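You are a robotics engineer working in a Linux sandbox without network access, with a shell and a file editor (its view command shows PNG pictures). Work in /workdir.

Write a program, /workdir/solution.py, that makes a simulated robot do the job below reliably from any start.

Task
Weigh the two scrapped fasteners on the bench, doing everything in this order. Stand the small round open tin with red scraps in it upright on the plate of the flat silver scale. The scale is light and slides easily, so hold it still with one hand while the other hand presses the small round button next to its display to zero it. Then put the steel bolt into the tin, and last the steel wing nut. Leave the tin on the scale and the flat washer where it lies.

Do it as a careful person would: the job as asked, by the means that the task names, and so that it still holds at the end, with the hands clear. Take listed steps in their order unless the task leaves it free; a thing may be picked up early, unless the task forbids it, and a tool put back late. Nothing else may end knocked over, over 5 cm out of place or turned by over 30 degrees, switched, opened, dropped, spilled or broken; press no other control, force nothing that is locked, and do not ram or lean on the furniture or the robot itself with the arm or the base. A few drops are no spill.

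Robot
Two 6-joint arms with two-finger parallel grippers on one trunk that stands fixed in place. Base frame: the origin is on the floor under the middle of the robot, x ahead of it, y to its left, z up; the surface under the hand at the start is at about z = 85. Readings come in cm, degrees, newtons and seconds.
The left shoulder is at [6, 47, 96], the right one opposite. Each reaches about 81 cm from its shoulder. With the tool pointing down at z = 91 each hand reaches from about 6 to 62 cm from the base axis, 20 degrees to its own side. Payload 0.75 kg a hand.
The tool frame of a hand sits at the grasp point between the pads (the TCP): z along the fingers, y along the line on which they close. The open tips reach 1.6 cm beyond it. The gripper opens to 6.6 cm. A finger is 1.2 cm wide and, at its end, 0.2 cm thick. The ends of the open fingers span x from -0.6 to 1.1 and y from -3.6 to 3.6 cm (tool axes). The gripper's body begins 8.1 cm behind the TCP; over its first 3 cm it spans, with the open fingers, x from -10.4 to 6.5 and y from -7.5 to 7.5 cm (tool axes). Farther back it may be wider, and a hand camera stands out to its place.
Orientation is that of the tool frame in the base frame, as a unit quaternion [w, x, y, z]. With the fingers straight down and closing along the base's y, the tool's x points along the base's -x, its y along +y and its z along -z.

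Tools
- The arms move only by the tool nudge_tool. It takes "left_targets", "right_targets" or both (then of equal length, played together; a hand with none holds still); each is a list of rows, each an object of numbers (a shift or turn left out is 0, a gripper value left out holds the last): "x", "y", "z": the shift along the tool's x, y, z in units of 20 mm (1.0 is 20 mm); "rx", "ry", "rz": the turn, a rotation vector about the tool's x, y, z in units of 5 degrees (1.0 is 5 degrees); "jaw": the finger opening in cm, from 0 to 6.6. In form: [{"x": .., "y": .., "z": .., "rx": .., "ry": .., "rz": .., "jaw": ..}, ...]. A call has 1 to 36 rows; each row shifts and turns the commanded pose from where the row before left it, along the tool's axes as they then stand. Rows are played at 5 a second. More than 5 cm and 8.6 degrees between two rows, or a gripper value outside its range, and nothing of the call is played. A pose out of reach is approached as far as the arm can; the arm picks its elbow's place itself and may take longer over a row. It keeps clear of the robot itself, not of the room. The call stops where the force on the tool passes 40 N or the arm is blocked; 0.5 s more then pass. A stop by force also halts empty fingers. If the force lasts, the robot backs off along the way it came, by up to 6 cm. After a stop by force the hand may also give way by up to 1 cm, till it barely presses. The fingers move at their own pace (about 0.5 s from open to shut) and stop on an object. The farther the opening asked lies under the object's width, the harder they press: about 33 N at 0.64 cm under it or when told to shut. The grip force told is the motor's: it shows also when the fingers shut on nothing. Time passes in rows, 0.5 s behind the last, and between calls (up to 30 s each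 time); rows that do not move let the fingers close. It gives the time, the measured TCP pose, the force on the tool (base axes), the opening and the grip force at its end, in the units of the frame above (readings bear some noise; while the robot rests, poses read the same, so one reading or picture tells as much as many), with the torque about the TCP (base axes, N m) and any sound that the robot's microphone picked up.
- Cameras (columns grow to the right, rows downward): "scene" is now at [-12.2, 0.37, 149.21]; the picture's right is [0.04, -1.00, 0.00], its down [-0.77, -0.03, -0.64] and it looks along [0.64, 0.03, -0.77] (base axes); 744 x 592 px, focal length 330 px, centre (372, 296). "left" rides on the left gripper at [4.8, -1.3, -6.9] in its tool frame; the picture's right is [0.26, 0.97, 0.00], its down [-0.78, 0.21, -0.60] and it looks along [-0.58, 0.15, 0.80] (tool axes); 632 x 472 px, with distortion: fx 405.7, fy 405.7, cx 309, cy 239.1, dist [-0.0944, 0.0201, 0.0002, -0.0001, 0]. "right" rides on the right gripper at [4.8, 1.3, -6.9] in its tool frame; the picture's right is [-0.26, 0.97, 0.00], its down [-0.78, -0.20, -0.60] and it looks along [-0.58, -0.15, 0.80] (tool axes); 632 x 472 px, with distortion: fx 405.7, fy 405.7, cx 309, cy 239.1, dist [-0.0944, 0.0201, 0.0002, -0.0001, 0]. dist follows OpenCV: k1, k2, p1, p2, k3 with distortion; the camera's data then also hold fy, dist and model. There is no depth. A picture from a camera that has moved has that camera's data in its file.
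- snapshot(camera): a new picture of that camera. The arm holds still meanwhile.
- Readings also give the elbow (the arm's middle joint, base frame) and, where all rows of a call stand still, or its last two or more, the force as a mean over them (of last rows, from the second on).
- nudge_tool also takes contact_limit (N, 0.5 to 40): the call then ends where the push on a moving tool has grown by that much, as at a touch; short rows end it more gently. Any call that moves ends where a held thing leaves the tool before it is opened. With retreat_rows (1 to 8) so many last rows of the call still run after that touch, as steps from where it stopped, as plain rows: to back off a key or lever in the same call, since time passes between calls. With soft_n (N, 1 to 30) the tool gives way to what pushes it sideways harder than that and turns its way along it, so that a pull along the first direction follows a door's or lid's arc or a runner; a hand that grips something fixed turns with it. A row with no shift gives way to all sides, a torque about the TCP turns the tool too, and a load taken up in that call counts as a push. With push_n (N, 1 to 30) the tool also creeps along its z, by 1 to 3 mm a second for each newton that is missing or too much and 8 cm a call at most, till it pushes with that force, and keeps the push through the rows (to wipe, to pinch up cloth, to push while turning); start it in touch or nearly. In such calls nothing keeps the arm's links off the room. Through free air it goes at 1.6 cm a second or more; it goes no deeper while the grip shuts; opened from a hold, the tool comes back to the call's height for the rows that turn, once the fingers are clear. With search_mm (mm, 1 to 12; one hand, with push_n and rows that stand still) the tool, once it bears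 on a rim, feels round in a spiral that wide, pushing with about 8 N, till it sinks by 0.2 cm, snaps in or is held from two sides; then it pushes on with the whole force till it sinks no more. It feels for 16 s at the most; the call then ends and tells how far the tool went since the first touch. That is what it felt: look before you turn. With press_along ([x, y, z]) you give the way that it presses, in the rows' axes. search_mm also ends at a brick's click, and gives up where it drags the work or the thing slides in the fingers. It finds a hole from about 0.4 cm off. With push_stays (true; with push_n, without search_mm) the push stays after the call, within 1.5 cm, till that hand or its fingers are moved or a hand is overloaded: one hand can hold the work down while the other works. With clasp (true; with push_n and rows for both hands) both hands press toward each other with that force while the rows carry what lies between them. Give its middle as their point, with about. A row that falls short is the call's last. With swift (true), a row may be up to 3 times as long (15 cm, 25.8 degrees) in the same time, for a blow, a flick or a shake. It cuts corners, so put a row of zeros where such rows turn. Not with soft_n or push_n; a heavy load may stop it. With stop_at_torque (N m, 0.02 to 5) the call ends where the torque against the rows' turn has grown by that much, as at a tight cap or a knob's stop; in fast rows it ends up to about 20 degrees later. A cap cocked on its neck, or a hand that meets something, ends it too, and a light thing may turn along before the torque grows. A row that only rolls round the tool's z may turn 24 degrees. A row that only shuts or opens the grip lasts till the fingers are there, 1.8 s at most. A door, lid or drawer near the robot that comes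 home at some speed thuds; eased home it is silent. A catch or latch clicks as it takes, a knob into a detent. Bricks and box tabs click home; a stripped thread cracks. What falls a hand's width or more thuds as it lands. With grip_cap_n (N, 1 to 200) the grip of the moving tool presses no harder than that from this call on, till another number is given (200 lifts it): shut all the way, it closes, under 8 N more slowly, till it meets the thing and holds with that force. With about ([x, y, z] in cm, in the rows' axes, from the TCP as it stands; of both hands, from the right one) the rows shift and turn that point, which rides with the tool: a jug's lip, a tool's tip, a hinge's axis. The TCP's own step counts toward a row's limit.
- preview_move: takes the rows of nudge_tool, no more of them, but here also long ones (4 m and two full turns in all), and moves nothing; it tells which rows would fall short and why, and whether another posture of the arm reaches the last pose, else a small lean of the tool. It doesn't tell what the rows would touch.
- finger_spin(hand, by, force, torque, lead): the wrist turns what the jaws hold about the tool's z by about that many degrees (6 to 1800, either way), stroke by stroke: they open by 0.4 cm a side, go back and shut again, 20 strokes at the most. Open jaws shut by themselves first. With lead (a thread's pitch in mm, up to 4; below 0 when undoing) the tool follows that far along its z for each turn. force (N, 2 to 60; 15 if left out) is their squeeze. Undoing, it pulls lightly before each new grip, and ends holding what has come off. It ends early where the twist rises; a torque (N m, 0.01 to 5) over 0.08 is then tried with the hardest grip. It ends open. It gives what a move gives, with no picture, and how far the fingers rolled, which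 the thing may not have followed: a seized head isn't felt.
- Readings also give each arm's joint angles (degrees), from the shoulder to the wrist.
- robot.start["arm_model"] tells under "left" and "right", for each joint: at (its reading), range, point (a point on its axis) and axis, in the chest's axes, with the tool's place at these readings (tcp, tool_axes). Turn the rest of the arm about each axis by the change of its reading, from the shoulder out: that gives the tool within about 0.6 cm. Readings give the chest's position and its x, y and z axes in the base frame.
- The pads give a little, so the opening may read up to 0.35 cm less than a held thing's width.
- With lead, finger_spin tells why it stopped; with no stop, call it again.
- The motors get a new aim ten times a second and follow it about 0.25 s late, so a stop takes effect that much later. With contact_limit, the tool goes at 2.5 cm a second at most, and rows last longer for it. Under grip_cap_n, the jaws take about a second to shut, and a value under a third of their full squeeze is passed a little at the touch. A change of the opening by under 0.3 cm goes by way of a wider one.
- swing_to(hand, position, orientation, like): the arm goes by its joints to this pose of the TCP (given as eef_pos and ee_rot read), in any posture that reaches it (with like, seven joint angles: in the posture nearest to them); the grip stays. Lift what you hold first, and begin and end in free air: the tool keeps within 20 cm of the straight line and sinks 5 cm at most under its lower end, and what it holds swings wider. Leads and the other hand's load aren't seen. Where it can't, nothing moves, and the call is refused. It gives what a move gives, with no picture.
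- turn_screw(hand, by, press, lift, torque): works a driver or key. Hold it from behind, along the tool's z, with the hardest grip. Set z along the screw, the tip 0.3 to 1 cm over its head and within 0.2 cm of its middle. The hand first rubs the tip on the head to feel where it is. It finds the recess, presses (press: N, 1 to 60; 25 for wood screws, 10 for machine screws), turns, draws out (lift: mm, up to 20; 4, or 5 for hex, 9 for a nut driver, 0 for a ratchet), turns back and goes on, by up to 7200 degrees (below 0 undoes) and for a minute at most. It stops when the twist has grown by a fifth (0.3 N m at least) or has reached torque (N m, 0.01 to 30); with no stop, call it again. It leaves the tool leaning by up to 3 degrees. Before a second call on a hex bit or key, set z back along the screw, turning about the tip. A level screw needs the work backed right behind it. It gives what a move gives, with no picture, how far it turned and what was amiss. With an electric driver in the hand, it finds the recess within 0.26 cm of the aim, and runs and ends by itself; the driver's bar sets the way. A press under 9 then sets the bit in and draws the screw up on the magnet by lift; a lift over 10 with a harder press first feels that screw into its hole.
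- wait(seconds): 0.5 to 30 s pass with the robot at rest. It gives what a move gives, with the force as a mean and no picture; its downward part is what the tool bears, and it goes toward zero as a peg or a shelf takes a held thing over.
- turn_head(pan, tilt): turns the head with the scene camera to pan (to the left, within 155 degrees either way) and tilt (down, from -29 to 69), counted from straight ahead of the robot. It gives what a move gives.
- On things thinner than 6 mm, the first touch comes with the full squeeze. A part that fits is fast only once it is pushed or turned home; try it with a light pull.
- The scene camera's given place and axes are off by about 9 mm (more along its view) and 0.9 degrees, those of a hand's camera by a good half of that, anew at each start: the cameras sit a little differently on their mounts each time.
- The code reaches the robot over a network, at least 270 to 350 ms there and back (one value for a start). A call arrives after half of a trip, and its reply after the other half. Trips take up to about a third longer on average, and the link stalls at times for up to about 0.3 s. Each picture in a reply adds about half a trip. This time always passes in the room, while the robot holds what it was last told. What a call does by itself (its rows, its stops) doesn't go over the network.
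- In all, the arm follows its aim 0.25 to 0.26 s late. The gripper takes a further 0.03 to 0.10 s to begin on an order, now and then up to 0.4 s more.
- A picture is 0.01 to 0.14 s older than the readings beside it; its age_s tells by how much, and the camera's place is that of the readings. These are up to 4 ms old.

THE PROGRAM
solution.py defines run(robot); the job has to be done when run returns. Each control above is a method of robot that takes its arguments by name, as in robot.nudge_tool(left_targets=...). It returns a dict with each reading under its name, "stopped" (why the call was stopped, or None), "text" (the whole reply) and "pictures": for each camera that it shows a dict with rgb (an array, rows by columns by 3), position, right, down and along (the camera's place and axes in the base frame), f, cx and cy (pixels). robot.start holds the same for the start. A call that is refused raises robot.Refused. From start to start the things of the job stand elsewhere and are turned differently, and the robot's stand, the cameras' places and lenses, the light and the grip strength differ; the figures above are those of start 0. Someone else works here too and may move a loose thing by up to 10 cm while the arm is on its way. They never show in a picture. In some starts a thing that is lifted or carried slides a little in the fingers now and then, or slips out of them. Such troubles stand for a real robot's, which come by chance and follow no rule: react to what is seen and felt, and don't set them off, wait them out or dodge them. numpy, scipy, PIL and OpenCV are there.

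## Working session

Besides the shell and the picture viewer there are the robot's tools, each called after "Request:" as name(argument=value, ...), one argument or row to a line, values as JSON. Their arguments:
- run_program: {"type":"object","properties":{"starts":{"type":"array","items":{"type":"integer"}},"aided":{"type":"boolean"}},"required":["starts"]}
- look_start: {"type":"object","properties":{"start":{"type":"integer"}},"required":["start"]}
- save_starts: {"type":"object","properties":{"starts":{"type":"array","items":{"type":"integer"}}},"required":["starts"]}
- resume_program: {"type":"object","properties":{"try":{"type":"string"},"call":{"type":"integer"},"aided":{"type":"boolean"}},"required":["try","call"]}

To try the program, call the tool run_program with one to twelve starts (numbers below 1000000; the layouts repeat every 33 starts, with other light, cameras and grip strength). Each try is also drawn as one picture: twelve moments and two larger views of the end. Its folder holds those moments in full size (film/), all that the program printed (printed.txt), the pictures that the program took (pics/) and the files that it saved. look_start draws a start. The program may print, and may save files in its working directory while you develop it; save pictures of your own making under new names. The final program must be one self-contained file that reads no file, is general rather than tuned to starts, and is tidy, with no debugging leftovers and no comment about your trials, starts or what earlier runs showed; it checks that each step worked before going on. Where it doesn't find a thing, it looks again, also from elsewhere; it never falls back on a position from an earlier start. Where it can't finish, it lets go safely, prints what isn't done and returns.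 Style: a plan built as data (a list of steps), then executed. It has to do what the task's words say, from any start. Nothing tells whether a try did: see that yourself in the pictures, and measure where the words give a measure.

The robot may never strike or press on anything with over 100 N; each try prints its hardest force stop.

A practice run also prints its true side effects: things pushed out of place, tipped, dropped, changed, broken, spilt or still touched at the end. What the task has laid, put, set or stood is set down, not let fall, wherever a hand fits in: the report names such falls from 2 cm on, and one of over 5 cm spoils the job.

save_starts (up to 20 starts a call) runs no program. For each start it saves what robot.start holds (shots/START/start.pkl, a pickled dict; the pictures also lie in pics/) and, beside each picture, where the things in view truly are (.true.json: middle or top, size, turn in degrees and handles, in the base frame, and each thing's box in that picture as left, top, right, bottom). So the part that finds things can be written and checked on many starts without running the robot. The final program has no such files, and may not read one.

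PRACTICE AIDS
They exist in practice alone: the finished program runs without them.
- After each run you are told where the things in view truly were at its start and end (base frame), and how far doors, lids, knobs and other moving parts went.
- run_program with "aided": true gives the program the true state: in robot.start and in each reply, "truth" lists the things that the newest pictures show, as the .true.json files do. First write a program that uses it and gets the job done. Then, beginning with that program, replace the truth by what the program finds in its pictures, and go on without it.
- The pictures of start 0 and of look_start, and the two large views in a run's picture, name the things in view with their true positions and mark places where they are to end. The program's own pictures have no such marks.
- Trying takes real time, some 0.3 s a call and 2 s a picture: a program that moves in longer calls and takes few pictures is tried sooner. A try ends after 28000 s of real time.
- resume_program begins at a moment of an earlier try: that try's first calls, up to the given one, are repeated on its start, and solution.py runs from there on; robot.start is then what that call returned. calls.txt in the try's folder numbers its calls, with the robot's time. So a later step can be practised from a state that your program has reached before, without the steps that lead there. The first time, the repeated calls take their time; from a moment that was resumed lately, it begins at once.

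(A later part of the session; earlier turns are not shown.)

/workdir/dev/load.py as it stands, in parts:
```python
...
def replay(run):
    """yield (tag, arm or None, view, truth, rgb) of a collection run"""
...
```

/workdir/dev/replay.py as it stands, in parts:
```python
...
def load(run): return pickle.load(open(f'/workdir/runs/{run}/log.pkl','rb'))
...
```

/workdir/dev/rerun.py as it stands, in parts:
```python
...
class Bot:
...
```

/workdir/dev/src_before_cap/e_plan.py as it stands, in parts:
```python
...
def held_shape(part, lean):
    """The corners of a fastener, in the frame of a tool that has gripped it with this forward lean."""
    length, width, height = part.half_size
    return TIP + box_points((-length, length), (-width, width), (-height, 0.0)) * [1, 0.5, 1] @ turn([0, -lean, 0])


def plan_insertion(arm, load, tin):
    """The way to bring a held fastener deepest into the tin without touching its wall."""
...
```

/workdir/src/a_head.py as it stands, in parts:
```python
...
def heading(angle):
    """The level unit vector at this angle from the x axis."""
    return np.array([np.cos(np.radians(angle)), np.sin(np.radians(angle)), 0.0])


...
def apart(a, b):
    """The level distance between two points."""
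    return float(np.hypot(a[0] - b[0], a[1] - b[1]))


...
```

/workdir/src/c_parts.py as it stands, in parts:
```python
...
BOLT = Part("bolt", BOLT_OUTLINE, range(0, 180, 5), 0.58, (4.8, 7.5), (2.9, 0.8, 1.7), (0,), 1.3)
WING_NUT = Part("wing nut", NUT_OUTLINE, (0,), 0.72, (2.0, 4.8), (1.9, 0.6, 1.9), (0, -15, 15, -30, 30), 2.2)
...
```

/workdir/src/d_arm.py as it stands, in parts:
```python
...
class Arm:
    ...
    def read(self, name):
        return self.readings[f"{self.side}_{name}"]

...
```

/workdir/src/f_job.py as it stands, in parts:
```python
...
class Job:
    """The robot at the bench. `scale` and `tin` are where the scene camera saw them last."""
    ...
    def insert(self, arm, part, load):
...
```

```bash
cd /workdir && cat src/f_job.py
```

```text
# ---------------------------------------------------------------- the job

class Job:
    """The robot at the bench. `scale` and `tin` are where the scene camera saw them last."""

    def __init__(self, robot):
        self.robot, self.readings = robot, dict(robot.start)
        self.left, self.right = self.arms = [Arm(robot, self.readings, side) for side in ("left", "right")]
        self.head = self.scene = self.scale = self.tin = self.display = None
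        self.last_seen, self.display_before = {}, {}

    def other(self, arm):
        return self.right if arm is self.left else self.left

    def nearest_arm(self, point):
        return min(self.arms, key=lambda arm: apart(point, arm.shoulder))

    def park(self, arm):
        """Move a hand aside, empty and wide open, where it hides nothing."""
        if arm.holds():
            self.put_back(arm)
        arm.picked_at = None
        aside = Pose(arm.shoulder + (19.0, 3.0 * np.sign(arm.shoulder[1]), 12.0))
        arm.travel(aside, SAFE_HEIGHT, 3.0)
        arm.set_jaw(WIDE_OPEN)

    # Finding things

    def scene_view(self, head):
        if head != self.head:
            self.robot.turn_head(pan=head[0], tilt=head[1])
            self.head = head
        return View(self.robot.snapshot(camera="scene")["pictures"]["scene"])

    def survey(self, heads=HEAD_POSES):
        """Find the scale and the tin with the scene camera."""
        for arm in self.arms:
            self.park(arm)
        for head in heads:
            view = self.scene_view(head)
            scale = find(view, SCALE_OUTLINE, (*BENCH_MIDDLE, PLATE), BENCH_HALF, range(-90, 91, 6))
            tin = find(view, TIN_OUTLINE, (*BENCH_MIDDLE, PLATE + TIN_HEIGHT), BENCH_HALF, height_doubt=3.0)
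            if scale.support > 0.45 and tin.support > 0.6:
                on_plate, on_bench = (crossing(view, tin.place[:3], z + TIN_HEIGHT) for z in (PLATE, BENCH))
                self.scene, self.scale = view, scale.place
                self.tin = np.r_[on_plate if scale_gap(self.scale, on_plate) < -2 else on_bench, 0]
                return
        raise StepFailed("the scale or the upright tin can't be seen")

    def tin_on_pan(self):
        local = (self.tin[:3] - on_thing(self.scale, PAN)) @ turn(self.scale[3] * UP)
        return np.abs(local[:2]).max() < 3.2

    def scale_views(self, arm):
        """Hand camera views of the whole scale, each with the scale's place. They also calibrate that arm."""
        for distance, twist in ((26, 0), (28, 35), (28, -35)):
            expected = self.scale + arm.scene_offset
            arm.travel(arm.viewpoint(on_thing(expected, (-6.5, 0, 0)), distance, expected[3] + twist), SAFE_HEIGHT, 2.0)
            view = arm.look()
            sighting = find(view, SCALE_OUTLINE, expected, (13, 13), expected[3] + np.arange(-21, 22, 3),
                            height_doubt=2.0, tilt_doubt=5.0)
            if arm.calibrated and sighting.support > 0.55:
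                place = arm.learn(view, sighting, PLATE)
                if apart(place, self.scale) > 5.5:
                    raise StepFailed("the scale has been moved")
                arm.scene_offset = (place - self.scale) * (1, 1, 0, 1)
                yield view, place

    def sight_scale(self, arm):
        for _, place in self.scale_views(arm):
            return place
        raise StepFailed(f"the {arm.side} camera doesn't find the scale")

    def ready(self, arm):
        if not arm.scene_offset.any():
            self.sight_scale(arm)

    def sight_tin(self, arm, expected, half):
        sighting = find(arm.look(), TIN_OUTLINE, expected, (half, half), height_doubt=0.3, tilt_doubt=0.4)
        if sighting.support < 0.55:
            raise StepFailed("the tin isn't where it was seen")
        return sighting.place

    def likely_spots(self, part, surface):
        """Where the scene camera suggests that a fastener lies, those far from the scale last."""
        blobs = spot_blobs(self.scene, BENCH_MIDDLE, BENCH_HALF, surface, self.scale, self.tin)
        blobs = [blob for blob in blobs if blob.width > 1.5 and blob.length < 9]
        blobs.sort(key=lambda blob: (apart(blob.place, self.scale) > 55, -blob.length if part is BOLT else blob.shade))
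        return [blob.place for blob in blobs[:4]]

    def plate_spots(self, part):
        corners = on_thing(self.scale, [(x, y, PART_HEIGHT) for x in (-6, 6) for y in (-6, 6)])
        return self.likely_spots(part, PLATE) + [np.r_[corner, 0] for corner in corners]

    def other_spots(self, part):
        """What the scene camera suggests with the head turned elsewhere, then spots all over the bench."""
        for head in HEAD_POSES[1:]:
            self.survey([head] + HEAD_POSES)
            yield from self.likely_spots(part, BENCH)
        spots = level_grid((42, 0, BENCH + PART_HEIGHT), (14, 45), 14).reshape(-1, 3)
        last = self.last_seen.get(part.name, self.scale)
        for spot in sorted(spots, key=lambda spot: apart(spot, last)):
            if scale_gap(self.scale, spot) > -4:
                yield np.r_[spot, 0]

    def sight_part(self, arm, part, near):
        view, scale = arm.look(), self.scale + arm.scene_offset
        sighting = find_scale_near(view, scale)
        offset = (sighting.place if sighting.support > 0.5 else scale) - self.scale
        surface = BENCH if near[2] < PLATE else PLATE
        return find_part(view, part, near, surface, self.scale + offset, self.tin + offset, part.name in self.last_seen)

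    def free_spot(self):
        """A clear spot on the bench that both hands reach, for passing a thing from one to the other."""
        step = 0.25
        grid = level_grid((*BENCH_MIDDLE, BENCH), BENCH_HALF, step)
        free = open_bench(self.scene, grid, step, self.scale, self.tin)
        for blob in spot_blobs(self.scene, BENCH_MIDDLE, BENCH_HALF, BENCH, self.scale, self.tin):
            free &= np.linalg.norm((grid - blob.place[:3])[..., :2], axis=-1) > 3.0
        room = cv2.distanceTransform(np.pad(free, 1).astype(np.uint8), cv2.DIST_L2, 3)[1:-1, 1:-1] * step
        stretch = np.max([np.linalg.norm((grid - arm.shoulder)[..., :2], axis=-1) for arm in self.arms], 0)
        return np.r_[grid.reshape(-1, 3)[(stretch + 5 * np.maximum(6.5 - room, 0)).argmin()], 0]

    # Handling things

    def grip(self, arm, name, squeeze, carry_height):
        arm.picked_at, arm.carry_height = arm.pose(), carry_height
        arm.set_jaw(0.0, grip_cap_n=squeeze)
        self.check_grip(arm, name)

    def check_grip(self, arm, name):
        if not arm.holds():
            raise StepFailed(f"the {name} isn't in the {arm.side} hand")

    def let_go(self, arm, opening):
        arm.set_jaw(opening)
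        arm.picked_at = None

    def set_down(self, arm, pose):
        """From above a pose, lower what the hand holds until it rests there, and let go."""
        arm.land(pose, 3.0, 0.7, leeway=0.6)
        self.let_go(arm, PINCH_JAW)
        arm.move(arm.pose().drawn_back(4.0), 1.5, 1.5)

    def put_back(self, arm):
        """Return what a hand holds to where it was picked up."""
        spot = arm.picked_at
        if apart(spot.tip, arm.pose().tip) > 2:
            arm.travel(spot.shifted(4.0 * UP), arm.carry_height, 1.5, 2.0)
        self.set_down(arm, spot)

    def recover(self):
        """Put back whatever is held and take both hands out of the way."""
        for arm in self.arms:
            for _ in range(3):
                try:
                    self.park(arm)
                    break
                except (StepFailed, self.robot.Refused) as trouble:
                    print(f"While backing off: {trouble}")

    # The tin

    def stand_tin(self):
        for _ in range(3):
            self.survey()
            if self.tin_on_pan():
                return
            self.carry_tin(*self.plan_tin_move())
        raise StepFailed("the tin doesn't stand on the plate")

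    def plan_tin_move(self):
        """The arm that moves the tin next, and where to: the plate or, if that is too far, a spot on the way."""
        pan = on_thing(self.scale, PAN)
        pull = -sum(max(apart(pan, arm.shoulder) - 58, 0) * heading(arm.azimuth(pan)) for arm in self.arms)
        goal = np.r_[pan + pull * 1.5 / max(np.linalg.norm(pull), 1.5) + TIN_HEIGHT * UP, 0]
        arm = self.nearest_arm(self.tin)
        self.ready(arm)
        leans = [plan_tin_carry(each, self.tin + each.scene_offset, goal + each.scene_offset)[0]
                 for each in (arm, self.other(arm))]
        if leans[1] + 10 < leans[0]:
            self.park(arm)
            return self.other(arm), goal
        return arm, goal if leans[0] <= MAX_TIN_LEAN else self.free_spot() + (0, 0, TIN_HEIGHT, 0)

    def carry_tin(self, arm, goal):
        self.ready(arm)
        tin, goal = self.tin + arm.scene_offset, goal + arm.scene_offset
        arm.travel(arm.viewpoint(tin, 21), SAFE_HEIGHT, 2.0)
        tin = self.sight_tin(arm, tin, 12)
        arm.set_jaw(PINCH_JAW)
        _, start, end = plan_tin_carry(arm, tin, goal)
        if start is None:
            raise StepFailed("the tin or its goal is out of reach")
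        arm.travel(wall_pinch(arm, tin, *start).drawn_back(PINCH_DEPTH + 3.3), SAFE_HEIGHT)
        seen = self.sight_tin(arm, tin, 4)
        if apart(seen, tin) > 2:
            raise StepFailed("the tin has been moved")
        pinch = wall_pinch(arm, seen, *start)
        above = pinch.drawn_back(PINCH_DEPTH + 1.3)
        arm.move(above, 0.3)
        if arm.lower(above, pinch) > 0.9:
            raise StepFailed("the fingers didn't get astride the tin's wall")
        foot_to_tip = arm.pose().tip[2] - seen[2] + TIN_HEIGHT
        self.grip(arm, "tin", TIN_SQUEEZE, PLATE + 2.6 + foot_to_tip)

        landing = wall_pinch(arm, goal, *end).at_height(goal[2] - TIN_HEIGHT + foot_to_tip)
        arm.move(arm.pose().at_height(arm.carry_height), 0.5, 1.2)
        self.check_grip(arm, "tin")
        corner = arm.pose().toward(landing.at_height(arm.carry_height), 0.6)
        corner.tip[0] = min(corner.tip[0], pinch.tip[0])
        for pose in (corner, landing.at_height(arm.carry_height)):
            arm.move(pose, 1.5, 2.0)
            self.check_grip(arm, "tin")
        now = fit(self.scene_view(self.head), SCALE_OUTLINE, self.scale)
        if now.support < 0.25 or apart(now.place, self.scale) > 0.8:
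            raise StepFailed("the scale has been moved")
        self.set_down(arm, landing)

    # The scale

    def touch_scale(self, arm, scale, spot, force, **options):
        """Set a hand's shut fingertips on a spot of the scale."""
        tin = self.tin + arm.scene_offset
        arm.set_jaw(0.0)
        arm.travel(plan_fingertip(arm, scale, spot, tin).above, SAFE_HEIGHT)
        sighting = find_scale_near(arm.look(), scale)
        if sighting.support < 0.5:
            raise StepFailed("the scale isn't where it was seen")
        at = plan_fingertip(arm, sighting.place, spot, tin).at
        if abs(arm.land(at, force, **options)) > 1.2:
            raise StepFailed(f"the {arm.side} hand didn't meet the scale")
        return sighting.place

    def zero_scale(self):
        self.stand_tin()
        presser, holder = self.right, self.left
        scale = self.sight_scale(presser)
        self.park(presser)
        self.touch_scale(holder, self.sight_scale(holder), HOLD_SPOT, 6.0, push_stays=True)
        self.touch_scale(presser, scale, BUTTON, 4.0)
        presser.move(presser.pose().at_height(PLATE + 5.0), 1.5)
        self.robot.wait(seconds=2.0)
        self.park(presser)
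        self.display = self.look_at_display(presser)
        if not shows_zero(self.display):
            raise StepFailed("the display doesn't show zero")

    def look_at_display(self, first):
        """The text on the display, from the first view without glare or else from the one with least."""
        best = Text(np.inf, None)
        for arm in (first, self.other(first)):
            self.park(self.other(arm))
            for view, scale in self.scale_views(arm):
                best = min(best, read_display(view, scale), key=lambda text: text.glare)
                if best.glare < 0.33:
                    return best.ink
        if best.ink is None:
            raise StepFailed("the display can't be read")
        return best.ink

    def weight_added(self, part, arm):
        """Whether the display has changed since the fastener's turn came."""
        self.display = self.look_at_display(arm)
        return not same_text(self.display, self.display_before[part.name])

    # The fasteners

    def put_in_tin(self, part):
        self.display_before.setdefault(part.name, self.display)
        for _ in range(3):
            self.stand_tin()
            place = self.find_fastener(part, self.likely_spots(part, BENCH))
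            if place is None and part.name in self.last_seen and self.weight_added(part, self.right):
                # It has left the fingers over the scale, so it is in the tin unless it lies on the plate.
                place = self.find_fastener(part, self.plate_spots(part))
                if place is None:
                    return
            if place is None:
                place = self.find_fastener(part, self.other_spots(part))
            if place is None:
                raise StepFailed(f"the {part.name} can't be found")
            arm, relay = self.choose_arm(part, place)
            load = self.pick_up(arm, part, place + arm.scene_offset)
            if relay:
                self.pass_on(arm, part)
            else:
                self.insert(arm, part, load)
                if self.weight_added(part, arm):
                    return
                raise StepFailed(f"the display shows no weight of the {part.name}")
        raise StepFailed(f"the {part.name} is still on the bench")

    def choose_arm(self, part, place):
        """The arm that picks a fastener up, and whether it had better pass it on to the other arm."""
        grips, insertions = {}, {}
        for arm in self.arms:
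            scale, tin = self.scale + arm.scene_offset, self.tin + arm.scene_offset
            grips[arm] = plan_part_grip(arm, part, place + arm.scene_offset, scale, tin).cost
            insertions[arm] = plan_insertion(arm, held_shape(part, 0), tin).cost
        options = [(grips[arm] + (RELAY_COST + insertions[self.other(arm)] if relay else insertions[arm]), arm, relay)
                   for arm in self.arms for relay in (False, True)]
        cost, arm, relay = min(options, key=lambda option: option[0])
        if not np.isfinite(cost):
            raise StepFailed(f"the {part.name} lies where no hand can grip it")
        return arm, relay

    def find_fastener(self, part, spots):
        """Look closely at these spots until the fastener shows; its place as the scene camera counts, or None."""
        for spot in spots:
            arm = self.nearest_arm(spot)
            if apart(spot, arm.shoulder) < MAX_REACH:
                self.park(self.other(arm))
                arm.travel(arm.viewpoint(spot + arm.scene_offset, 21), SAFE_HEIGHT, 2.0)
                place = self.sight_part(arm, part, spot + arm.scene_offset)
                if place is not None:
                    return place - arm.scene_offset
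        return None

    def pick_up(self, arm, part, place):
        """Returns the held fastener's shape in the tool frame."""
        scale, tin = self.scale + arm.scene_offset, self.tin + arm.scene_offset
        self.park(self.other(arm))
        arm.set_jaw(PART_JAW)
        for _ in range(3):
            way = plan_part_grip(arm, part, place, scale, tin)
            if way is NO_WAY:
                raise StepFailed(f"the {part.name} lies out of the {arm.side} hand's reach")
            arm.travel(way.above, SAFE_HEIGHT, 0.6)
            before, place = place, self.sight_part(arm, part, place)
            if place is None:
                raise StepFailed(f"the {part.name} isn't where it was seen")
            twist = wrap(place[3] - before[3], 180)
            if apart(place, before) < 1.5 and abs(twist) < 20:
                break
        at = Pose(way.at.tip + place[:3] - before[:3], way.at.yaw + twist, way.at.lean)
        arm.set_jaw(way.jaw)
        self.last_seen[part.name] = place
        if abs(arm.land(at, 3.0)) > 1.5:
            raise StepFailed(f"the fingers didn't get down beside the {part.name}")
        if abs(at.axes[2, 1]) > 0.1:
            # Slanted fingers leave the bench as they close, so they follow it down once more.
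            arm.set_jaw(1.8)
            arm.touch_down(at.tip[2], 3.0)
        self.grip(arm, part.name, FULL_SQUEEZE, SAFE_HEIGHT + 0.5)
        if arm.read("finger_gap") > part.thickest:
            raise StepFailed(f"the {part.name} sits awry in the fingers")
        arm.move(arm.pose().drawn_back(3.0), 1.2, 1.5)
        self.check_grip(arm, part.name)
        return held_shape(part, at.lean @ heading(at.yaw)[:2])

    def pass_on(self, arm, part):
        spot = self.free_spot() + arm.scene_offset
        grip = arm.picked_at
        twist = wrap(arm.azimuth(spot) - arm.azimuth(grip.tip))
        landing = Pose((*spot[:2], grip.tip[2] if grip.tip[2] < PLATE else grip.tip[2] - PLATE + BENCH),
                       grip.yaw + twist, turn(twist * UP)[:2, :2] @ grip.lean)
        clear_way = scale_gap(self.scale + arm.scene_offset, np.linspace(grip.tip, landing.tip, 20)).min() > 7
        arm.travel(landing.shifted(4.0 * UP), BENCH + 5.0 if clear_way else arm.carry_height, 1.5, 2.0)
        self.check_grip(arm, part.name)
        self.set_down(arm, landing)
        self.last_seen[part.name] = spot

    def insert(self, arm, part, load):
        tin = self.tin + arm.scene_offset
        way = plan_insertion(arm, load, tin)
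        if way is NO_WAY:
            raise StepFailed(f"the {arm.side} hand can't reach into the tin")
        arm.travel(way.above, arm.carry_height, 1.0, 2.0)
        self.check_grip(arm, part.name)
        seen = self.sight_tin(arm, tin, 4)
        way = plan_insertion(arm, load, seen)
        if way is NO_WAY:
            raise StepFailed(f"the {arm.side} hand can't reach into the tin")
        arm.move(way.above, 0.35, 1.5)
        short = arm.lower(way.above, way.at)
        self.check_grip(arm, part.name)
        if short > 2.0:
            arm.move(way.above)
            raise StepFailed(f"the {part.name} met something on its way into the tin")
        self.let_go(arm, min(arm.read("finger_gap") + 0.8, RELEASE_JAW + 0.3))
        arm.move(way.above, 1.5, 1.5)
        arm.move(way.above.at_height(SAFE_HEIGHT), 1.5)
        arm.set_jaw(WIDE_OPEN)

    def clear_hands(self):
        self.survey()
        if not self.tin_on_pan():
            raise StepFailed("the tin no longer stands on the plate")


Step = namedtuple("Step", "goal action arguments")
PLAN = [
    Step("stand the tin on the scale", Job.stand_tin, ()),
    Step("hold the scale and zero it", Job.zero_scale, ()),
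    Step("put the bolt into the tin", Job.put_in_tin, (BOLT,)),
    Step("put the wing nut into the tin", Job.put_in_tin, (WING_NUT,)),
    Step("leave the tin on the scale with the hands clear", Job.clear_hands, ()),
]


def run(robot):
    job = Job(robot)
    for index, step in enumerate(PLAN):
        for _ in range(ATTEMPTS):
            try:
                step.action(job, *step.arguments)
                print(f"Done: {step.goal}")
                break
            except (StepFailed, robot.Refused) as trouble:
                print(f"Trying to {step.goal}: {trouble}")
                job.recover()
        else:
            print("Not done: " + "; ".join(step.goal for step in PLAN[index:]))
            return
```

```bash
cd /workdir && cat src/b_vision.py src/c_parts.py; cat dev/ed.py dev/rerun.py; ls dev runs
```

```text
# ---------------------------------------------------------------- pictures

def camera_axes(picture):
    axes = np.array([picture["right"], picture["down"], picture["along"]], float).T
    return Rotation.from_matrix(axes).as_matrix()


def blur(image, sigma):
    return cv2.GaussianBlur(image.astype(np.float32), (0, 0), sigma)


def masked_blur(image, mask, sigma):
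    return blur(np.where(mask, image, 0), sigma) / (blur(mask, sigma) + 1e-6)


def disc(radius):
    size = 2 * max(1, int(round(radius))) + 1
    return cv2.getStructuringElement(cv2.MORPH_ELLIPSE, (size, size))


def morph(mask, operation, radius):
    return cv2.morphologyEx(mask.astype(np.uint8), operation, disc(radius)) > 0


def read_off(image, pixels, outside=np.nan):
    return map_coordinates(image, [pixels[..., 1], pixels[..., 0]], order=1, cval=outside)


def level_grid(middle, half, step):
    """Points on a level plane, indexed by x and then y."""
    xs, ys = (m + step * np.arange(-int(h / step), int(h / step) + 1) for m, h in zip(middle, half))
    return np.stack(np.meshgrid(xs, ys, [middle[2]], indexing="ij"), -1)[:, :, 0]


class View:
    """A picture with its camera's pose.

    Its channels are log brightness and two log colour ratios, which shadows hardly
    change: tint is high on steel and low on the greenish bench and display, and red
    is high inside the tin.
    """

    def __init__(self, picture):
        self.axes, self.eye = camera_axes(picture), np.array(picture["position"], float)
        self.focal = np.array([picture["f"], picture.get("fy", picture["f"])])
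        self.centre = np.array([picture["cx"], picture["cy"]])
        self.k1, self.k2 = picture.get("dist", (0.0, 0.0))[:2]
        self.grey = picture["rgb"].astype(np.float32).mean(2)
        red, green, blue = np.moveaxis(np.log(blur(picture["rgb"], 1.0) + 10), 2, 0)
        self.channels = {"light": np.log(blur(self.grey, 0.6) + 10),
                         "tint": (red + blue) / 2 - green, "red": red - green}
        self.hidden = np.zeros(self.grey.shape, np.float32)
        self.tool = None

    def hide(self, pixels, margin):
        """Mark the convex hull of these pixels as covered."""
        hull = cv2.convexHull(np.clip(pixels, -5000, 5000).astype(np.int32))
        cv2.fillConvexPoly(self.hidden, hull, 1.0)
        cv2.polylines(self.hidden, [hull], True, 1.0, 2 * margin)

    def project(self, points, axes=None, eye=None):
        local = (points - (self.eye if eye is None else eye)) @ (self.axes if axes is None else axes)
        flat = local[..., :2] / np.maximum(local[..., 2:], 0.5)
        r2 = np.minimum((flat ** 2).sum(-1, keepdims=True), 1.5)
        return flat * (1 + self.k1 * r2 + self.k2 * r2 ** 2) * self.focal + self.centre

    def sample(self, channel, points):
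        """A channel's values at points in the room; NaN where they can't be seen."""
        pixels = self.project(points)
        values = read_off(self.channels[channel], pixels)
        return np.where(read_off(self.hidden, pixels, 1.0) > 0, np.nan, values)

    def pixel_size(self, point):
        return np.linalg.norm(point[:3] - self.eye) / self.focal[0]


# A stretch of a thing's outline: the channel falls by about `contrast` going outward.
Edge = namedtuple("Edge", "points normals channel contrast")
Outline = namedtuple("Outline", "edges grain slack")
Sighting = namedtuple("Sighting", "place tilt spread support")


def round_edge(middle, radius, count, channel, contrast):
    normals = np.array([heading(a) for a in np.arange(count) * 360 / count])
    return Edge(middle + radius * normals, normals, channel, contrast)


def box_edge(middle, half, corner, spacing, channel, contrast):
    points, normals = [], []
    for axis, sign in itertools.product((0, 1), (-1, 1)):
        normal, along, run = sign * np.eye(3)[axis], np.eye(3)[1 - axis], half[1 - axis] - corner
        for offset in np.linspace(-run, run, int(2 * run / spacing) + 2):
            points.append(middle + half[axis] * normal + offset * along)
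            normals.append(normal)
    return Edge(np.array(points), np.array(normals), channel, contrast)


ORIGIN = np.zeros(3)
SCALE_OUTLINE = Outline([box_edge(-0.12 * UP, SCALE_HALF, 2.1, 0.9, "tint", 0.025),
                         box_edge(DISPLAY, DISPLAY_HALF, 0.3, 0.45, "tint", -0.04),
                         round_edge(BUTTON - 0.1 * UP, 0.9, 14, "light", -0.35)], 0.65, 0.12)
TIN_OUTLINE = Outline([round_edge(ORIGIN, TIN_RADIUS, 45, "red", 0.05),
                       round_edge(ORIGIN, TIN_RADIUS - 0.08, 45, "light", -0.25)], 0.5, 0.2)
BOLT_OUTLINE = Outline([box_edge(ORIGIN, (2.9, 0.32), 0.2, 0.15, "tint", 0.03)], 0.3, 0.14)
NUT_OUTLINE = Outline([round_edge(ORIGIN, 0.38, 14, "light", -0.8),
                       round_edge(ORIGIN, 0.66, 14, "tint", 0.025)], 0.16, 0.12)


def search(view, outline, middle, half, yaws):
    """The level places within `half` of `middle` where most of the outline shows, with their share of votes."""
    step = outline.grain / 2
    pad = int(max(np.linalg.norm(edge.points, axis=1).max() for edge in outline.edges) / step) + 4
    grid = level_grid(middle, np.add(half, pad * step), step)
    rows, columns = np.array(grid.shape[:2]) - 2 * pad
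    maps = [(view.sample(edge.channel, grid) / edge.contrast).astype(np.float32) for edge in outline.edges]
    tallies = np.zeros((len(yaws), rows, columns), np.float32)
    for yaw, votes in zip(yaws, tallies):
        for edge, image in zip(outline.edges, maps):
            inner, outer = (np.rint((edge.points / step + d * edge.normals) @ turn(yaw * UP).T).astype(int) + pad
                            for d in (-2, 2))
            for (i, j, _), (k, m, _) in zip(inner, outer):
                fall = image[i:i + rows, j:j + columns] - image[k:k + rows, m:m + columns]
                votes += cv2.patchNaNs(np.clip(fall, -0.5, 1) - 0.3, 0)
    best = blur(tallies.max(0), 1.0) / sum(len(edge.points) for edge in outline.edges)
    for _ in range(3):
        i, j = np.unravel_index(best.argmax(), best.shape)
        yield np.r_[grid[i + pad, j + pad], yaws[tallies[:, i, j].argmax()]], best[i, j]
        cv2.circle(best, (int(j), int(i)), 4, -np.inf, -1)


def trace(view, edge, axes, origin, reach):
    """Near an edge's expected place, the sight lines to where it shows (NaN where it doesn't)."""
    step = view.pixel_size(origin) / 2
    offsets = step * np.arange(-int(reach / step) - 4, int(reach / step) + 5)
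    sideways = np.cross(UP, edge.normals)
    line = edge.points[:, None] + offsets[:, None] * edge.normals[:, None]
    profile = np.mean([view.sample(edge.channel, origin + (line + d * sideways[:, None]) @ axes.T)
                       for d in (-0.12, 0.0, 0.12)], 0) / edge.contrast
    fall = np.nan_to_num(profile[:, :-8] - profile[:, 8:], nan=-1)
    rays = origin + line[np.arange(len(line)), fall.argmax(1) + 4] @ axes.T - view.eye
    rays[fall.max(1) < 0.35] = np.nan
    return rays


def fit(view, outline, guess, height_doubt=0.05, tilt_doubt=0.2):
    """Lay an outline exactly on the picture, starting from a level place."""
    points = np.concatenate([edge.points for edge in outline.edges])
    normals = np.concatenate([edge.normals for edge in outline.edges])
    pixel = view.pixel_size(guess)

    def axes_of(state):
        return turn([state[4], state[5], 0]) @ turn(state[3] * UP)

    def misses(state, rays, seen):
        eye, rays = (view.eye - state[:3]) @ axes_of(state), rays[seen] @ axes_of(state)
        hits = eye + rays * ((points[seen, 2] - eye[2]) / rays[:, 2])[:, None]
        return ((hits - points[seen]) * normals[seen]).sum(1) / pixel

    state = start = np.r_[guess, 0.0, 0.0]
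    doubt = np.array([3.0, 3.0, height_doubt, 20.0, tilt_doubt, tilt_doubt])
    for reach in np.maximum(outline.grain * np.array([1.8, 1.2, 0.75, 0.45]), 3 * pixel):
        rays = np.concatenate([trace(view, edge, axes_of(state), state[:3], reach) for edge in outline.edges])
        seen = np.isfinite(rays[:, 0])
        for _ in range(3):
            weights = 0.5 / np.sqrt(1 + (3 * misses(state, rays, seen) * pixel / reach) ** 2)
            result = least_squares(lambda s: np.r_[misses(s, rays, seen) * weights, (s - start) / doubt], state)
            state = result.x
    found = (np.abs(misses(state, rays, seen)) < max(1.5, outline.slack / pixel)).sum()
    in_view = np.isfinite(view.sample("light", state[:3] + points @ axes_of(state).T)).sum()
    support = found / max(in_view, min(40, 0.5 * len(points)))
    return Sighting(state[:4], state[4:], np.linalg.inv(result.jac.T @ result.jac), support)


def find(view, outline, middle, half, yaws=(0,), **doubts):
    found = [(fit(view, outline, guess, **doubts), votes) for guess, votes in search(view, outline, middle, half, yaws)]
    return max(found, key=lambda pair: pair[0].support + pair[1])[0]


def find_scale_near(view, place):
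    return find(view, SCALE_OUTLINE, place, (2.5, 2.5), place[3] + np.arange(-6, 7, 3), height_doubt=0.3)


def crossing(view, points, z):
    """Where the sight lines to these points pass a height."""
    return view.eye + (points - view.eye) * (z - view.eye[2]) / (points[..., 2:] - view.eye[2])


def behind_tin(view, tin, points):
    """Whether the tin stands on these points or hides them from the camera."""
    return np.any([np.linalg.norm((crossing(view, points, z) - tin[:3])[..., :2], axis=-1) < TIN_RADIUS + 0.8
                   for z in np.linspace(tin[2] - TIN_HEIGHT, tin[2], 6)], 0)


def patches(mask):
    count, labels = cv2.connectedComponents(mask.astype(np.uint8))
    return (labels == label for label in range(1, count))


def open_bench(view, grid, step, scale, tin):
    """Where on a level grid the bench shows, with the small things on it."""
    light, tint = view.sample("light", grid), view.sample("tint", grid)
    behind_scale = np.minimum(*(scale_gap(scale, crossing(view, grid, z)) for z in (BENCH, PLATE))) < 1.0
    covered = np.isnan(light) | behind_tin(view, tin, grid) | behind_scale
    if covered.mean() > 0.9:
        return np.zeros_like(covered)
    tint = masked_blur(tint, ~covered, 0.5 / step)
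    bright = ~covered & (light > np.percentile(light[~covered], 85) - 0.5)
    bench = morph(bright & (np.abs(tint - np.percentile(tint[bright], 30)) < 0.016), cv2.MORPH_OPEN, 1.0 / step)
    outline = np.zeros(bench.shape, np.uint8)
    large = [patch for patch in patches(bench | behind_scale) if patch.sum() * step ** 2 > 15]
    if large:
        cv2.fillConvexPoly(outline, cv2.convexHull(cv2.findNonZero(np.any(large, 0).astype(np.uint8))), 1)
    free = morph(outline, cv2.MORPH_ERODE, 5 + 0.5 / step) & ~covered
    for patch in patches(morph(free & ~bench, cv2.MORPH_OPEN, 0.8 / step)):
        if np.ptp(grid[patch], axis=0).max() > 9:
            free &= ~morph(patch, cv2.MORPH_DILATE, 1.2 / step)
    return free


def open_plate(view, grid, step, scale, tin):
    """Where on a level grid the bare top of the scale shows."""
    local = (crossing(view, grid, PLATE) - scale[:3]) @ turn(scale[3] * UP)
    controls = (local[..., 0] < -6.9) & (local[..., 1] < 3.5) & (local[..., 1] > -7.0)
    return (np.isfinite(view.sample("light", grid)) & (scale_gap(scale, crossing(view, grid, PLATE)) < -0.7)
            & ~controls & ~behind_tin(view, tin, grid))


Blob = namedtuple("Blob", "place length width shade contrast")


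def spot_blobs(view, middle, half, surface, scale, tin):
    """Small things that lie on the bench or the scale, by their sharp contrast to a smooth ground."""
    middle = np.r_[middle[:2], surface + PART_HEIGHT]
    grain = max(0.15, 1.6 * view.pixel_size(middle))
    step = grain / 2.5
    grid = level_grid(middle, half, step)
    free = (open_bench if surface == BENCH else open_plate)(view, grid, step, scale, tin)
    light = view.sample("light", grid)
    ripple = np.where(free, light - masked_blur(light, free, 2.5), 0)
    detail = np.sqrt(blur(ripple ** 2, 1.7))
    blobs = []
    for patch in patches(morph(free & (detail > 0.03), cv2.MORPH_CLOSE, 0.4 / step)):
        contrast = detail[patch].max()
        core = patch & (detail > min(0.35 * contrast, 0.05))
        if contrast > 0.06 and core.sum() * step ** 2 > 0.8:
            points = grid[core][:, :2]
            axes = np.linalg.eigh(np.cov(points.T))[1]
            low, high = np.percentile(points @ axes, [0.5, 99.5], axis=0)
            ground = np.median(light[morph(patch, cv2.MORPH_DILATE, 1.0 / step) & free])
            place = np.r_[axes @ (low + high) / 2, middle[2], bearing(axes[:, 1])]
            blobs.append(Blob(place, *(high - low)[::-1], np.nanmean(light[core]) - ground, contrast))
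    return blobs


Part = namedtuple("Part", "name outline yaws support lengths half_size twists thickest")
BOLT = Part("bolt", BOLT_OUTLINE, range(0, 180, 5), 0.58, (4.8, 7.5), (2.9, 0.8, 1.7), (0,), 1.3)
WING_NUT = Part("wing nut", NUT_OUTLINE, (0,), 0.72, (2.0, 4.8), (1.9, 0.6, 1.9), (0, -15, 15, -30, 30), 2.2)


def find_part(view, part, near, surface, scale, tin, tumbled):
    """A fastener's place in a close view. One that has tumbled may lie in any way, so its size has to do."""
    faintest, longest = (0.12, part.lengths[1]) if surface == BENCH else (0.25, 9.0)
    blobs = [blob for blob in spot_blobs(view, near, (10, 10), surface, scale, tin) if blob.width > 1.1]
    blobs.sort(key=lambda blob: apart(blob.place, near))
    for blob in blobs:
        sighting = find(view, part.outline, blob.place, [part.half_size[0]] * 2, part.yaws)
        plain = surface == BENCH and blob.length > part.lengths[0]
        if sighting.support > (part.support if plain else 0.75):
            return np.r_[sighting.place[:3], (sighting if part is BOLT else blob).place[3]]
    for blob in blobs if tumbled else ():
        washer = surface == BENCH and blob.length < 3.1 and blob.width > 0.75 * blob.length
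        if part.lengths[0] < blob.length < longest and blob.contrast > faintest and not washer:
            return blob.place
    return None


Text = namedtuple("Text", "glare ink")
TEXT_GRID = level_grid(DISPLAY, np.subtract(DISPLAY_HALF, 0.2), 0.04)
TEXT_BAND = np.s_[7:-7, 10:-10]


def read_display(view, scale):
    """The dark strokes on the display, straightened, and how much glare spoils them."""
    light = blur(view.sample("light", on_thing(scale, TEXT_GRID)), 1.0)
    ground = cv2.morphologyEx(light, cv2.MORPH_CLOSE, disc(14))[TEXT_BAND]
    depth = ground - light[TEXT_BAND]
    if np.isnan(light).any() or depth.max() < 0.1:
        return Text(np.inf, None)
    ink = depth / np.maximum(blur(cv2.dilate(depth, disc(9)), 4.0), 0.3 * depth.max())
    return Text(np.ptp(ground) / depth.max(), ink)


def shows_zero(ink):
    """Whether the text is as short as one digit and the unit."""
    return np.abs(TEXT_GRID[TEXT_BAND][0, ink.mean(0) > 0.35, 1]).max(initial=0) < 1.75


def same_text(ink, other):
    return cv2.matchTemplate(blur(ink, 1.5), blur(other, 1.5)[4:-4, 4:-4], cv2.TM_CCOEFF_NORMED).max() > 0.8


A,B,C,D,P,F=['/workdir/src/%s.py'%n for n in('a_head','b_vision','c_parts','d_arm','e_plan','f_job')]
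def sub(f,a,b):
    s=open(f).read();assert s.count(a)==1,(f,s.count(a),a);open(f,'w').write(s.replace(a,b))
def between(f,a,b,new):
    s=open(f).read();i=s.index(a);j=s.index(b,i) if b else len(s);open(f,'w').write(s[:i]+new+s[j:])
"""Feed a log to the current code and keep the arguments of find_part: parts(run) -> [(k, args, result, truth)]"""
import sys,os,copy;sys.path.insert(0,'/workdir/dev')
import replay
from replay import *
class End(BaseException): pass
class Bot:
    class Refused(Exception): pass
    def __init__(s,L): s.L=L;s.k=0;s.start=L[0][2];s.T={}
    def __getattr__(s,name):
        def call(**kw):
            s.k+=1
            if s.k>=len(s.L) or s.L[s.k][0].split(' ')[0]!=name or set(kw)!=set(s.L[s.k][1]): print('diverged at',s.k);raise End
            for t in s.L[s.k][2].get('truth') or []: s.T[t['name']]=t
            return dict(s.L[s.k][2])
        return call
def parts(run):
    fn=f'/workdir/runs/{run}/parts.pkl'
    if not os.path.exists(fn):
        bot=Bot(load(run));out=[];orig=replay.S['find_part']
        def spy(view,part,*a):
            r=orig(view,part,*a);d=dict(view.__dict__);d['channels']={k:v.astype(np.float16) for k,v in d['channels'].items()}
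            out.append((bot.k,d,part.name,a,r,dict(bot.T)));return r
        replay.S['find_part']=spy
        try: replay.S['run'](bot)
        except End: pass
        replay.S['find_part']=orig;pickle.dump(out,open(fn,'wb'))
    for k,d,name,a,r,T in pickle.load(open(fn,'rb')):
        v=View.__new__(View);v.__dict__.update(d);v.channels={k:x.astype(np.float32) for k,x in d['channels'].items()}
        yield k,v,BOLT if name=='bolt' else WING_NUT,a,r,T
if __name__=='__main__':
    ims=[]
    for spec in sys.argv[1:]:
        run,_,ks=spec.partition(':');ks=[int(x) for x in ks.split(',') if x]
        for k,v,part,(near,surface,scale,tin,tumbled),r,T in parts(run):
            now=find_part(v,part,near,surface,scale,tin,tumbled);t=np.array(T[part.name]['centre'])
            f=lambda p:'-' if p is None else '%.1f'%apart(p,t)
            print(k,part.name[0],'P' if surface>BENCH else '',f(r),f(now),end=' | ')
            if k in ks:
                print('\n',[(f(b.place),round(b.length,1),round(b.width,1),round(float(b.contrast),2)) for b in spot_blobs(v,near,(10,10),surface,scale,tin)],scale[:2]-T['check scale']['centre'][:2])
                im=cv2.cvtColor(v.grey.astype(np.uint8),cv2.COLOR_GRAY2BGR)
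                g=level_grid(np.r_[near[:2],surface+.8],(10,10),.06);fr=(open_bench if surface==BENCH else open_plate)(v,g,.06,scale,tin)
                for q in v.project(g[::5,::5][fr[::5,::5]]): cv2.circle(im,tuple(int(x) for x in q),1,(0,255,0),-1)
                ims.append(im)
        print()
    if ims: cv2.imwrite('/workdir/pics/tin.png',np.hstack(ims))
dev:
a.png
an.py
audit.py
b.png
collect.py
disp.pkl
disps.py
ed.py
errs.pkl
explib.py
fing.py
geo.py
joff.py
lay.py
load.py
looks.py
mont.py
replay.py
rerun.py
scenes.py
scl.py
shuttle.py
spots_cache.pkl
src_before_cap
t_277.py
t_277b.py
t_caps.py
t_disp.py
t_disp2.py
t_disp3.py
t_glare.py
t_glare2.py
t_look.py
t_look2.py
t_part.py
t_part2.py
t_place.py
t_plan.py
t_plate.py
t_rank.py
t_rank2.py
t_rank3.py
t_rank4.py
t_rank5.py
t_refit.py
t_s3.py
t_scene.py
t_scene2.py
t_scene3.py
t_scene4.py
t_scene5.py
t_span.py
t_spots.py
t_tin.py
t_tin2.py
tail_drop.py
tail_log.py
tail_shuttle.py
tail_shuttle2.py
tail_shuttle3.py
tr.py

runs:
003_start3
004_start8
005_start8
006_start8
007_start44
007_start46
007_start47
007_start53
007_start55
007_start60
008_start41
009_start67
009_start70
009_start78
009_start81
009_start93
010_start116
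010_start119
010_start124
010_start78
010_start81
011_start137
011_start139
011_start143
011_start145
011_start146
011_start148
011_start154
011_start155
012_start143
012_start154
012_start165
012_start167
012_start171
012_start174
013_start171
013_start175
013_start183
013_start184
013_start186
013_start189
014_start191
014_start193
014_start194
014_start195
014_start196
014_start197
015_start193
016_start193
017_start193
018_start198
018_start200
018_start202
018_start208
019_start200
019_start202
019_start213
019_start219
019_start228
020_start230
020_start233
020_start236
020_start239
020_start242
020_start245
021_start193
021_start233
022_start193
022_start230
022_start233
023_start193
023_start230
023_start233
024_start193
024_start230
024_start233
025_start193
025_start230
025_start233
026_start248
026_start251
026_start254
026_start257
026_start260
026_start264
027_start265
027_start267
027_start268
027_start270
027_start271
027_start273
027_start274
027_start276
027_start277
027_start279
027_start280
027_start282
028_start268
028_start271
028_start277
028_start283
028_start285
028_start286
029_start288
029_start289
029_start291
029_start292
029_start294
029_start295
029_start296
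029_start314
```

```bash
cd /workdir && cat > dev/t_far.py <<'E'
import sys;sys.path.insert(0,'/workdir/dev')
from rerun import *
bot=Bot(load('029_start314'))
S=replay.S
orig=S['plan_insertion']
def spy(arm,load,tin):
    r=orig(arm,load,tin)
    print(bot.k,arm.side,np.round(tin,1),'d',round(apart(tin,arm.shoulder),1),'cost',round(r.cost,1),None if r.at is None else (np.round(r.at.tip,1),np.round(r.at.lean)),'off',np.round(arm.scene_offset,1))
    return r
S['plan_insertion']=spy
try: S['run'](bot)
except End: pass
print(bot.T.get('tin') or list(bot.T))
E
timeout 550 python dev/t_far.py 2>&1 | head -40; python dev/audit.py runs/029_start314 | head -30
```

```text
Done: stand the tin on the scale
Done: hold the scale and zero it
91 left [54.8  3.  93.8  4.8] d 65.7 cost 23.3 (array([55.1,  2.7, 91. ]), array([ 20., -18.])) off [ 0.8  2.7 -0.   4.8]
91 right [55.4  0.8 93.8 -0.8] d 68.8 cost 29.6 (array([55.7,  1.1, 91.6]), array([24., 23.])) off [ 1.4  0.5 -0.  -0.8]
105 right [55.4  0.8 93.8 -0.8] d 68.8 cost 29.6 (array([55.7,  1.1, 91.6]), array([24., 23.])) off [ 1.4  0.5 -0.  -0.8]
111 right [55.6  1.2 93.8  2.1] d 69.2 cost inf None off [ 1.4  0.5 -0.  -0.8]
Trying to put the bolt into the tin: the right hand can't reach into the tin
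129 left [54.8  3.  93.8  4.8] d 65.7 cost 23.3 (array([55.1,  2.8, 91. ]), array([ 20., -18.])) off [ 0.8  2.7 -0.   4.8]
129 right [55.4  0.9 93.8 -0.8] d 68.8 cost 29.6 (array([55.7,  1.1, 91.6]), array([24., 23.])) off [ 1.4  0.5 -0.  -0.8]
142 right [55.4  0.9 93.8 -0.8] d 68.8 cost 29.6 (array([55.7,  1.1, 91.6]), array([24., 23.])) off [ 1.4  0.5 -0.  -0.8]
149 right [55.6  1.2 93.8  2.5] d 69.2 cost inf None off [ 1.4  0.5 -0.  -0.8]
Trying to put the bolt into the tin: the right hand can't reach into the tin
While backing off: the right arm was stopped: stopped in row 4 (right hand): the force on the tool passed its limit at 40 N (the readings are from after the stop); the commanded pose is now the measured one
172 left [54.7  3.  93.8  4.8] d 65.7 cost 23.3 (array([55. ,  2.7, 91. ]), array([ 20., -18.])) off [ 0.8  2.7 -0.   4.8]
172 right [55.4  0.8 93.8 -0.8] d 68.7 cost 29.5 (array([55.6,  1.1, 91.6]), array([24., 23.])) off [ 1.4  0.5 -0.  -0.8]
184 right [55.4  0.8 93.8 -0.8] d 68.7 cost 29.5 (array([55.6,  1.1, 91.6]), array([24., 23.])) off [ 1.4  0.5 -0.  -0.8]
189 right [55.6  1.2 93.8  2.4] d 69.1 cost inf None off [ 1.4  0.5 -0.  -0.8]
Trying to put the bolt into the tin: the right hand can't reach into the tin
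While backing off: the right arm was stopped: stopped in row 5 (right hand): the force on the tool passed its limit at 40 N (the readings are from after the stop); the commanded pose is now the measured one
211 left [54.7  3.  93.8  4.8] d 65.7 cost 23.3 (array([55. ,  2.8, 91. ]), array([ 20., -18.])) off [ 0.8  2.7 -0.   4.8]
211 right [55.4  0.9 93.8 -0.8] d 68.8 cost 29.6 (array([55.7,  1.1, 91.6]), array([24., 23.])) off [ 1.4  0.5 -0.  -0.8]
223 right [55.4  0.9 93.8 -0.8] d 68.8 cost 29.6 (array([55.7,  1.1, 91.6]), array([24., 23.])) off [ 1.4  0.5 -0.  -0.8]
231 right [55.6  1.2 93.8  0.4] d 69.2 cost inf None off [ 1.4  0.5 -0.  -0.8]
Trying to put the bolt into the tin: the right hand can't reach into the tin
249 left [54.7  3.  93.8  4.8] d 65.7 cost 23.3 (array([55. ,  2.7, 91. ]), array([ 20., -18.])) off [ 0.8  2.7 -0.   4.8]
249 right [55.4  0.9 93.8 -0.8] d 68.8 cost 29.6 (array([55.7,  1.1, 91.6]), array([24., 23.])) off [ 1.4  0.5 -0.  -0.8]
263 right [55.4  0.9 93.8 -0.8] d 68.8 cost 29.6 (array([55.7,  1.1, 91.6]), array([24., 23.])) off [ 1.4  0.5 -0.  -0.8]
268 right [55.7  1.3 93.8  3.6] d 69.3 cost inf None off [ 1.4  0.5 -0.  -0.8]
Trying to put the bolt into the tin: the right hand can't reach into the tin
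While backing off: the right arm was stopped: stopped in row 4 (right hand): the force on the tool passed its limit at 40 N (the readings are from after the stop); the commanded pose is now the measured one
Not done: put the bolt into the tin; put the wing nut into the tin; leave the tin on the scale with the hands clear
['scrap tin', 'check scale pan', 'check scale', 'check scale tare button', 'bolt', 'wing nut', 'used post cap', 'washer', 'dark tray', 'right bench drawer', 'power switch of the date coder', 'lane dial', 'direction dial', 'lever of the date coder', 'clamp dial']
start314 19:gripl 0.37 z88.7 L26 | 30:down z90.4 L26 | 36:STOP[travel>move 40N] | 70:click | 103:gripr 0.85 z85.0 L1 | 110:STOP[travel>move 40N] | 113:STOP[travel>move 40N] | 121:down z85.1 L1 | 141:gripr 0.85 z85.0 L1 | 147:STOP[travel>move 40N] | 152:STOP[travel>move 40N] | 153:STOP[travel>move 40N] | 155:STOP[travel>move 40N] | 164:down z85.0 L1 | 183:gripr 0.85 z85.0 L1 | 188:STOP[travel>move 40N] | 191:STOP[travel>move 40N] | 192:STOP[travel>move 40N] | 194:STOP[travel>move 40N] | 203:down z85.1 L1 | 222:gripr 0.85 z85.0 L1 | 233:STOP[travel>move 40N] | 241:down z85.0 L1 | 262:gripr 0.85 z85.0 L1 | 267:STOP[travel>move 40N] | 270:STOP[travel>move 40N] | 271:STOP[travel>move 40N] | 273:STOP[travel>move 40N] | 282:down z85.0 L2 | END olt:OUT[ 27.9 -34.9  85.9] nut:OUT[ 38.1 -18.   86. ]
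```

```bash
cd /workdir && cat > dev/t_stand.py <<'E'
import sys,glob,json,re,pickle,os;sys.path.insert(0,'/workdir/dev')
import numpy as np
from collections import defaultdict
D=defaultdict(dict)
for f in glob.glob('shots/*/pics/*scene*.true.json'):
    s=int(f.split('/')[1]);j=json.load(open(f))
    L=j if isinstance(j,list) else j.get('things',j)
    for t in L:
        if t['name']=='check scale pan': D[s%33][s]=t.get('centre') or t.get('top')
for d in glob.glob('runs/*_start*'):
    s=int(d.split('start')[1])
    try:
        txt=open(d+'/printed.txt').read()
    except: pass
import replay
for d in sorted(glob.glob('runs/*_start*')):
    s=int(d.split('start')[1])
    if s in D[s%33] or not os.path.exists(d+'/log.pkl') or s%33 not in (17,7,25,6,15,12): continue
    try:
        L=replay.load(os.path.basename(d))
        for t in L[0][2].get('truth') or []:
            if t['name']=='check scale pan': D[s%33][s]=t['centre']
    except Exception as e: print(d,e)
for k in sorted(D):
    v=D[k];p=np.array(list(v.values()))
    dl=np.hypot(p[:,0]-6,p[:,1]-47);dr=np.hypot(p[:,0]-6,p[:,1]+47)
    print(k,len(v),' '.join('%d:(%.1f,%.1f)'%(s,*x[:2]) for s,x in v.items()),'near %.1f far %.1f'%(np.minimum(dl,dr).max(),np.maximum(dl,dr).max()))
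E
timeout 550 python dev/t_stand.py
```

```text
runs/009_start78 'centre'
runs/009_start81 'centre'
runs/010_start116 'centre'
runs/010_start124 'centre'
runs/010_start78 'centre'
runs/010_start81 'centre'
runs/011_start139 'centre'
runs/012_start171 'centre'
runs/013_start171 'centre'
runs/019_start213 'centre'
runs/026_start248 'centre'
runs/027_start270 'centre'
runs/027_start271 'centre'
runs/027_start276 'centre'
runs/027_start279 'centre'
runs/028_start271 'centre'
runs/029_start289 'centre'
runs/029_start314 'centre'
0 1 0:(30.3,-5.6) near 48.0 far 57.9
1 1 1:(53.0,-7.8) near 61.2 far 72.2
2 1 2:(39.1,-2.5) near 55.5 far 59.5
3 1 3:(45.4,-2.0) near 59.8 far 62.9
4 1 4:(37.9,14.5) near 45.5 far 69.3
5 1 5:(47.5,6.2) near 58.2 far 67.5
6 1 6:(55.0,-9.2) near 61.9 far 74.6
7 1 7:(51.2,4.3) near 62.2 far 68.4
8 1 8:(33.7,2.7) near 52.2 far 56.9
9 1 9:(40.6,-3.9) near 55.3 far 61.5
10 1 10:(36.7,-5.1) near 51.9 far 60.5
11 1 11:(36.1,17.5) near 42.1 far 71.2
12 1 12:(55.2,12.7) near 60.0 far 77.4
13 1 13:(38.6,2.3) near 55.3 far 59.1
14 1 14:(44.8,4.7) near 57.4 far 64.6
15 1 15:(53.2,-0.7) near 66.1 far 67.1
16 1 16:(51.8,7.1) near 60.7 far 70.9
17 1 17:(56.1,0.3) near 68.5 far 68.9
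18 1 18:(34.6,-6.2) near 49.8 far 60.4
19 1 19:(51.3,-3.5) near 62.8 far 67.8
20 1 20:(39.1,15.2) near 45.9 far 70.5
21 1 21:(36.2,8.7) near 48.8 far 63.4
22 1 22:(39.4,16.4) near 45.3 far 71.7
23 1 23:(38.3,17.9) near 43.5 far 72.5
24 1 24:(44.8,15.6) near 49.9 far 73.6
25 1 25:(56.4,8.6) near 63.4 far 75.0
26 1 26:(49.0,2.6) near 61.8 far 65.6
27 1 27:(49.8,-7.6) near 58.9 far 70.0
28 1 28:(45.1,3.5) near 58.5 far 63.9
29 1 29:(47.8,1.0) near 62.2 far 63.6
30 1 30:(47.4,15.0) near 52.3 far 74.6
31 1 31:(50.8,-6.0) near 60.7 far 69.4
32 1 32:(37.6,-9.7) near 48.9 far 64.9
```

```bash
cd /workdir && cat > dev/t_far2.py <<'E'
import sys;sys.path.insert(0,'/workdir/dev')
from rerun import *
bot=Bot(load('029_start314'))
job=Job(bot)
for part in (BOLT,WING_NUT):
  for d in (60,62,64,65,66,67,67.5,68,68.5,69,69.5,70,70.5,71):
    arm=job.right
    tin=np.r_[arm.shoulder[:2]+d*heading(45)[:2],93.8,0]
    out=[]
    for lean in (0,15):
        r=plan_insertion(arm,held_shape(part,lean),tin)
        out.append('inf' if r.at is None else '%.1f z%.1f L%.0f roll%.0f'%(r.cost,r.at.tip[2],np.linalg.norm(r.at.lean),r.at.yaw-45))
    print(part.name,d,out)
E
timeout 550 python dev/t_far2.py
```

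```text
bolt 60 ['12.7 z89.9 L12 roll0', '12.0 z89.8 L15 roll0']
bolt 62 ['14.6 z90.0 L18 roll0', '15.6 z90.2 L18 roll0']
bolt 64 ['18.5 z90.4 L24 roll0', '21.1 z90.8 L24 roll0']
bolt 65 ['19.3 z90.4 L24 roll0', '21.9 z90.9 L27 roll0']
bolt 66 ['23.5 z91.0 L27 roll0', '22.7 z90.9 L27 roll0']
bolt 67 ['24.7 z91.1 L30 roll0', '25.9 z91.2 L30 roll0']
bolt 67.5 ['28.2 z91.6 L30 roll0', '27.4 z91.5 L30 roll0']
bolt 68 ['28.9 z91.6 L33 roll0', '27.8 z91.5 L30 roll0']
bolt 68.5 ['29.3 z91.6 L33 roll0', '30.6 z91.8 L33 roll0']
bolt 69 ['inf', 'inf']
bolt 69.5 ['inf', 'inf']
bolt 70 ['inf', 'inf']
bolt 70.5 ['inf', 'inf']
bolt 71 ['inf', 'inf']
wing nut 60 ['8.7 z89.3 L12 roll0', '9.5 z89.4 L12 roll0']
wing nut 62 ['12.2 z89.6 L18 roll0', '12.3 z89.6 L18 roll0']
wing nut 64 ['17.1 z90.2 L21 roll0', '17.2 z90.2 L21 roll0']
wing nut 65 ['19.6 z90.5 L24 roll0', '19.7 z90.5 L24 roll0']
wing nut 66 ['20.6 z90.5 L27 roll0', '20.7 z90.5 L27 roll0']
wing nut 67 ['24.7 z91.1 L30 roll0', '24.8 z91.1 L30 roll0']
wing nut 67.5 ['28.2 z91.6 L30 roll0', '28.4 z91.6 L30 roll0']
wing nut 68 ['28.6 z91.6 L30 roll0', '28.8 z91.6 L30 roll0']
wing nut 68.5 ['29.2 z91.6 L33 roll0', '29.4 z91.6 L33 roll0']
wing nut 69 ['inf', 'inf']
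wing nut 69.5 ['inf', 'inf']
wing nut 70 ['inf', 'inf']
wing nut 70.5 ['inf', 'inf']
wing nut 71 ['inf', 'inf']
```

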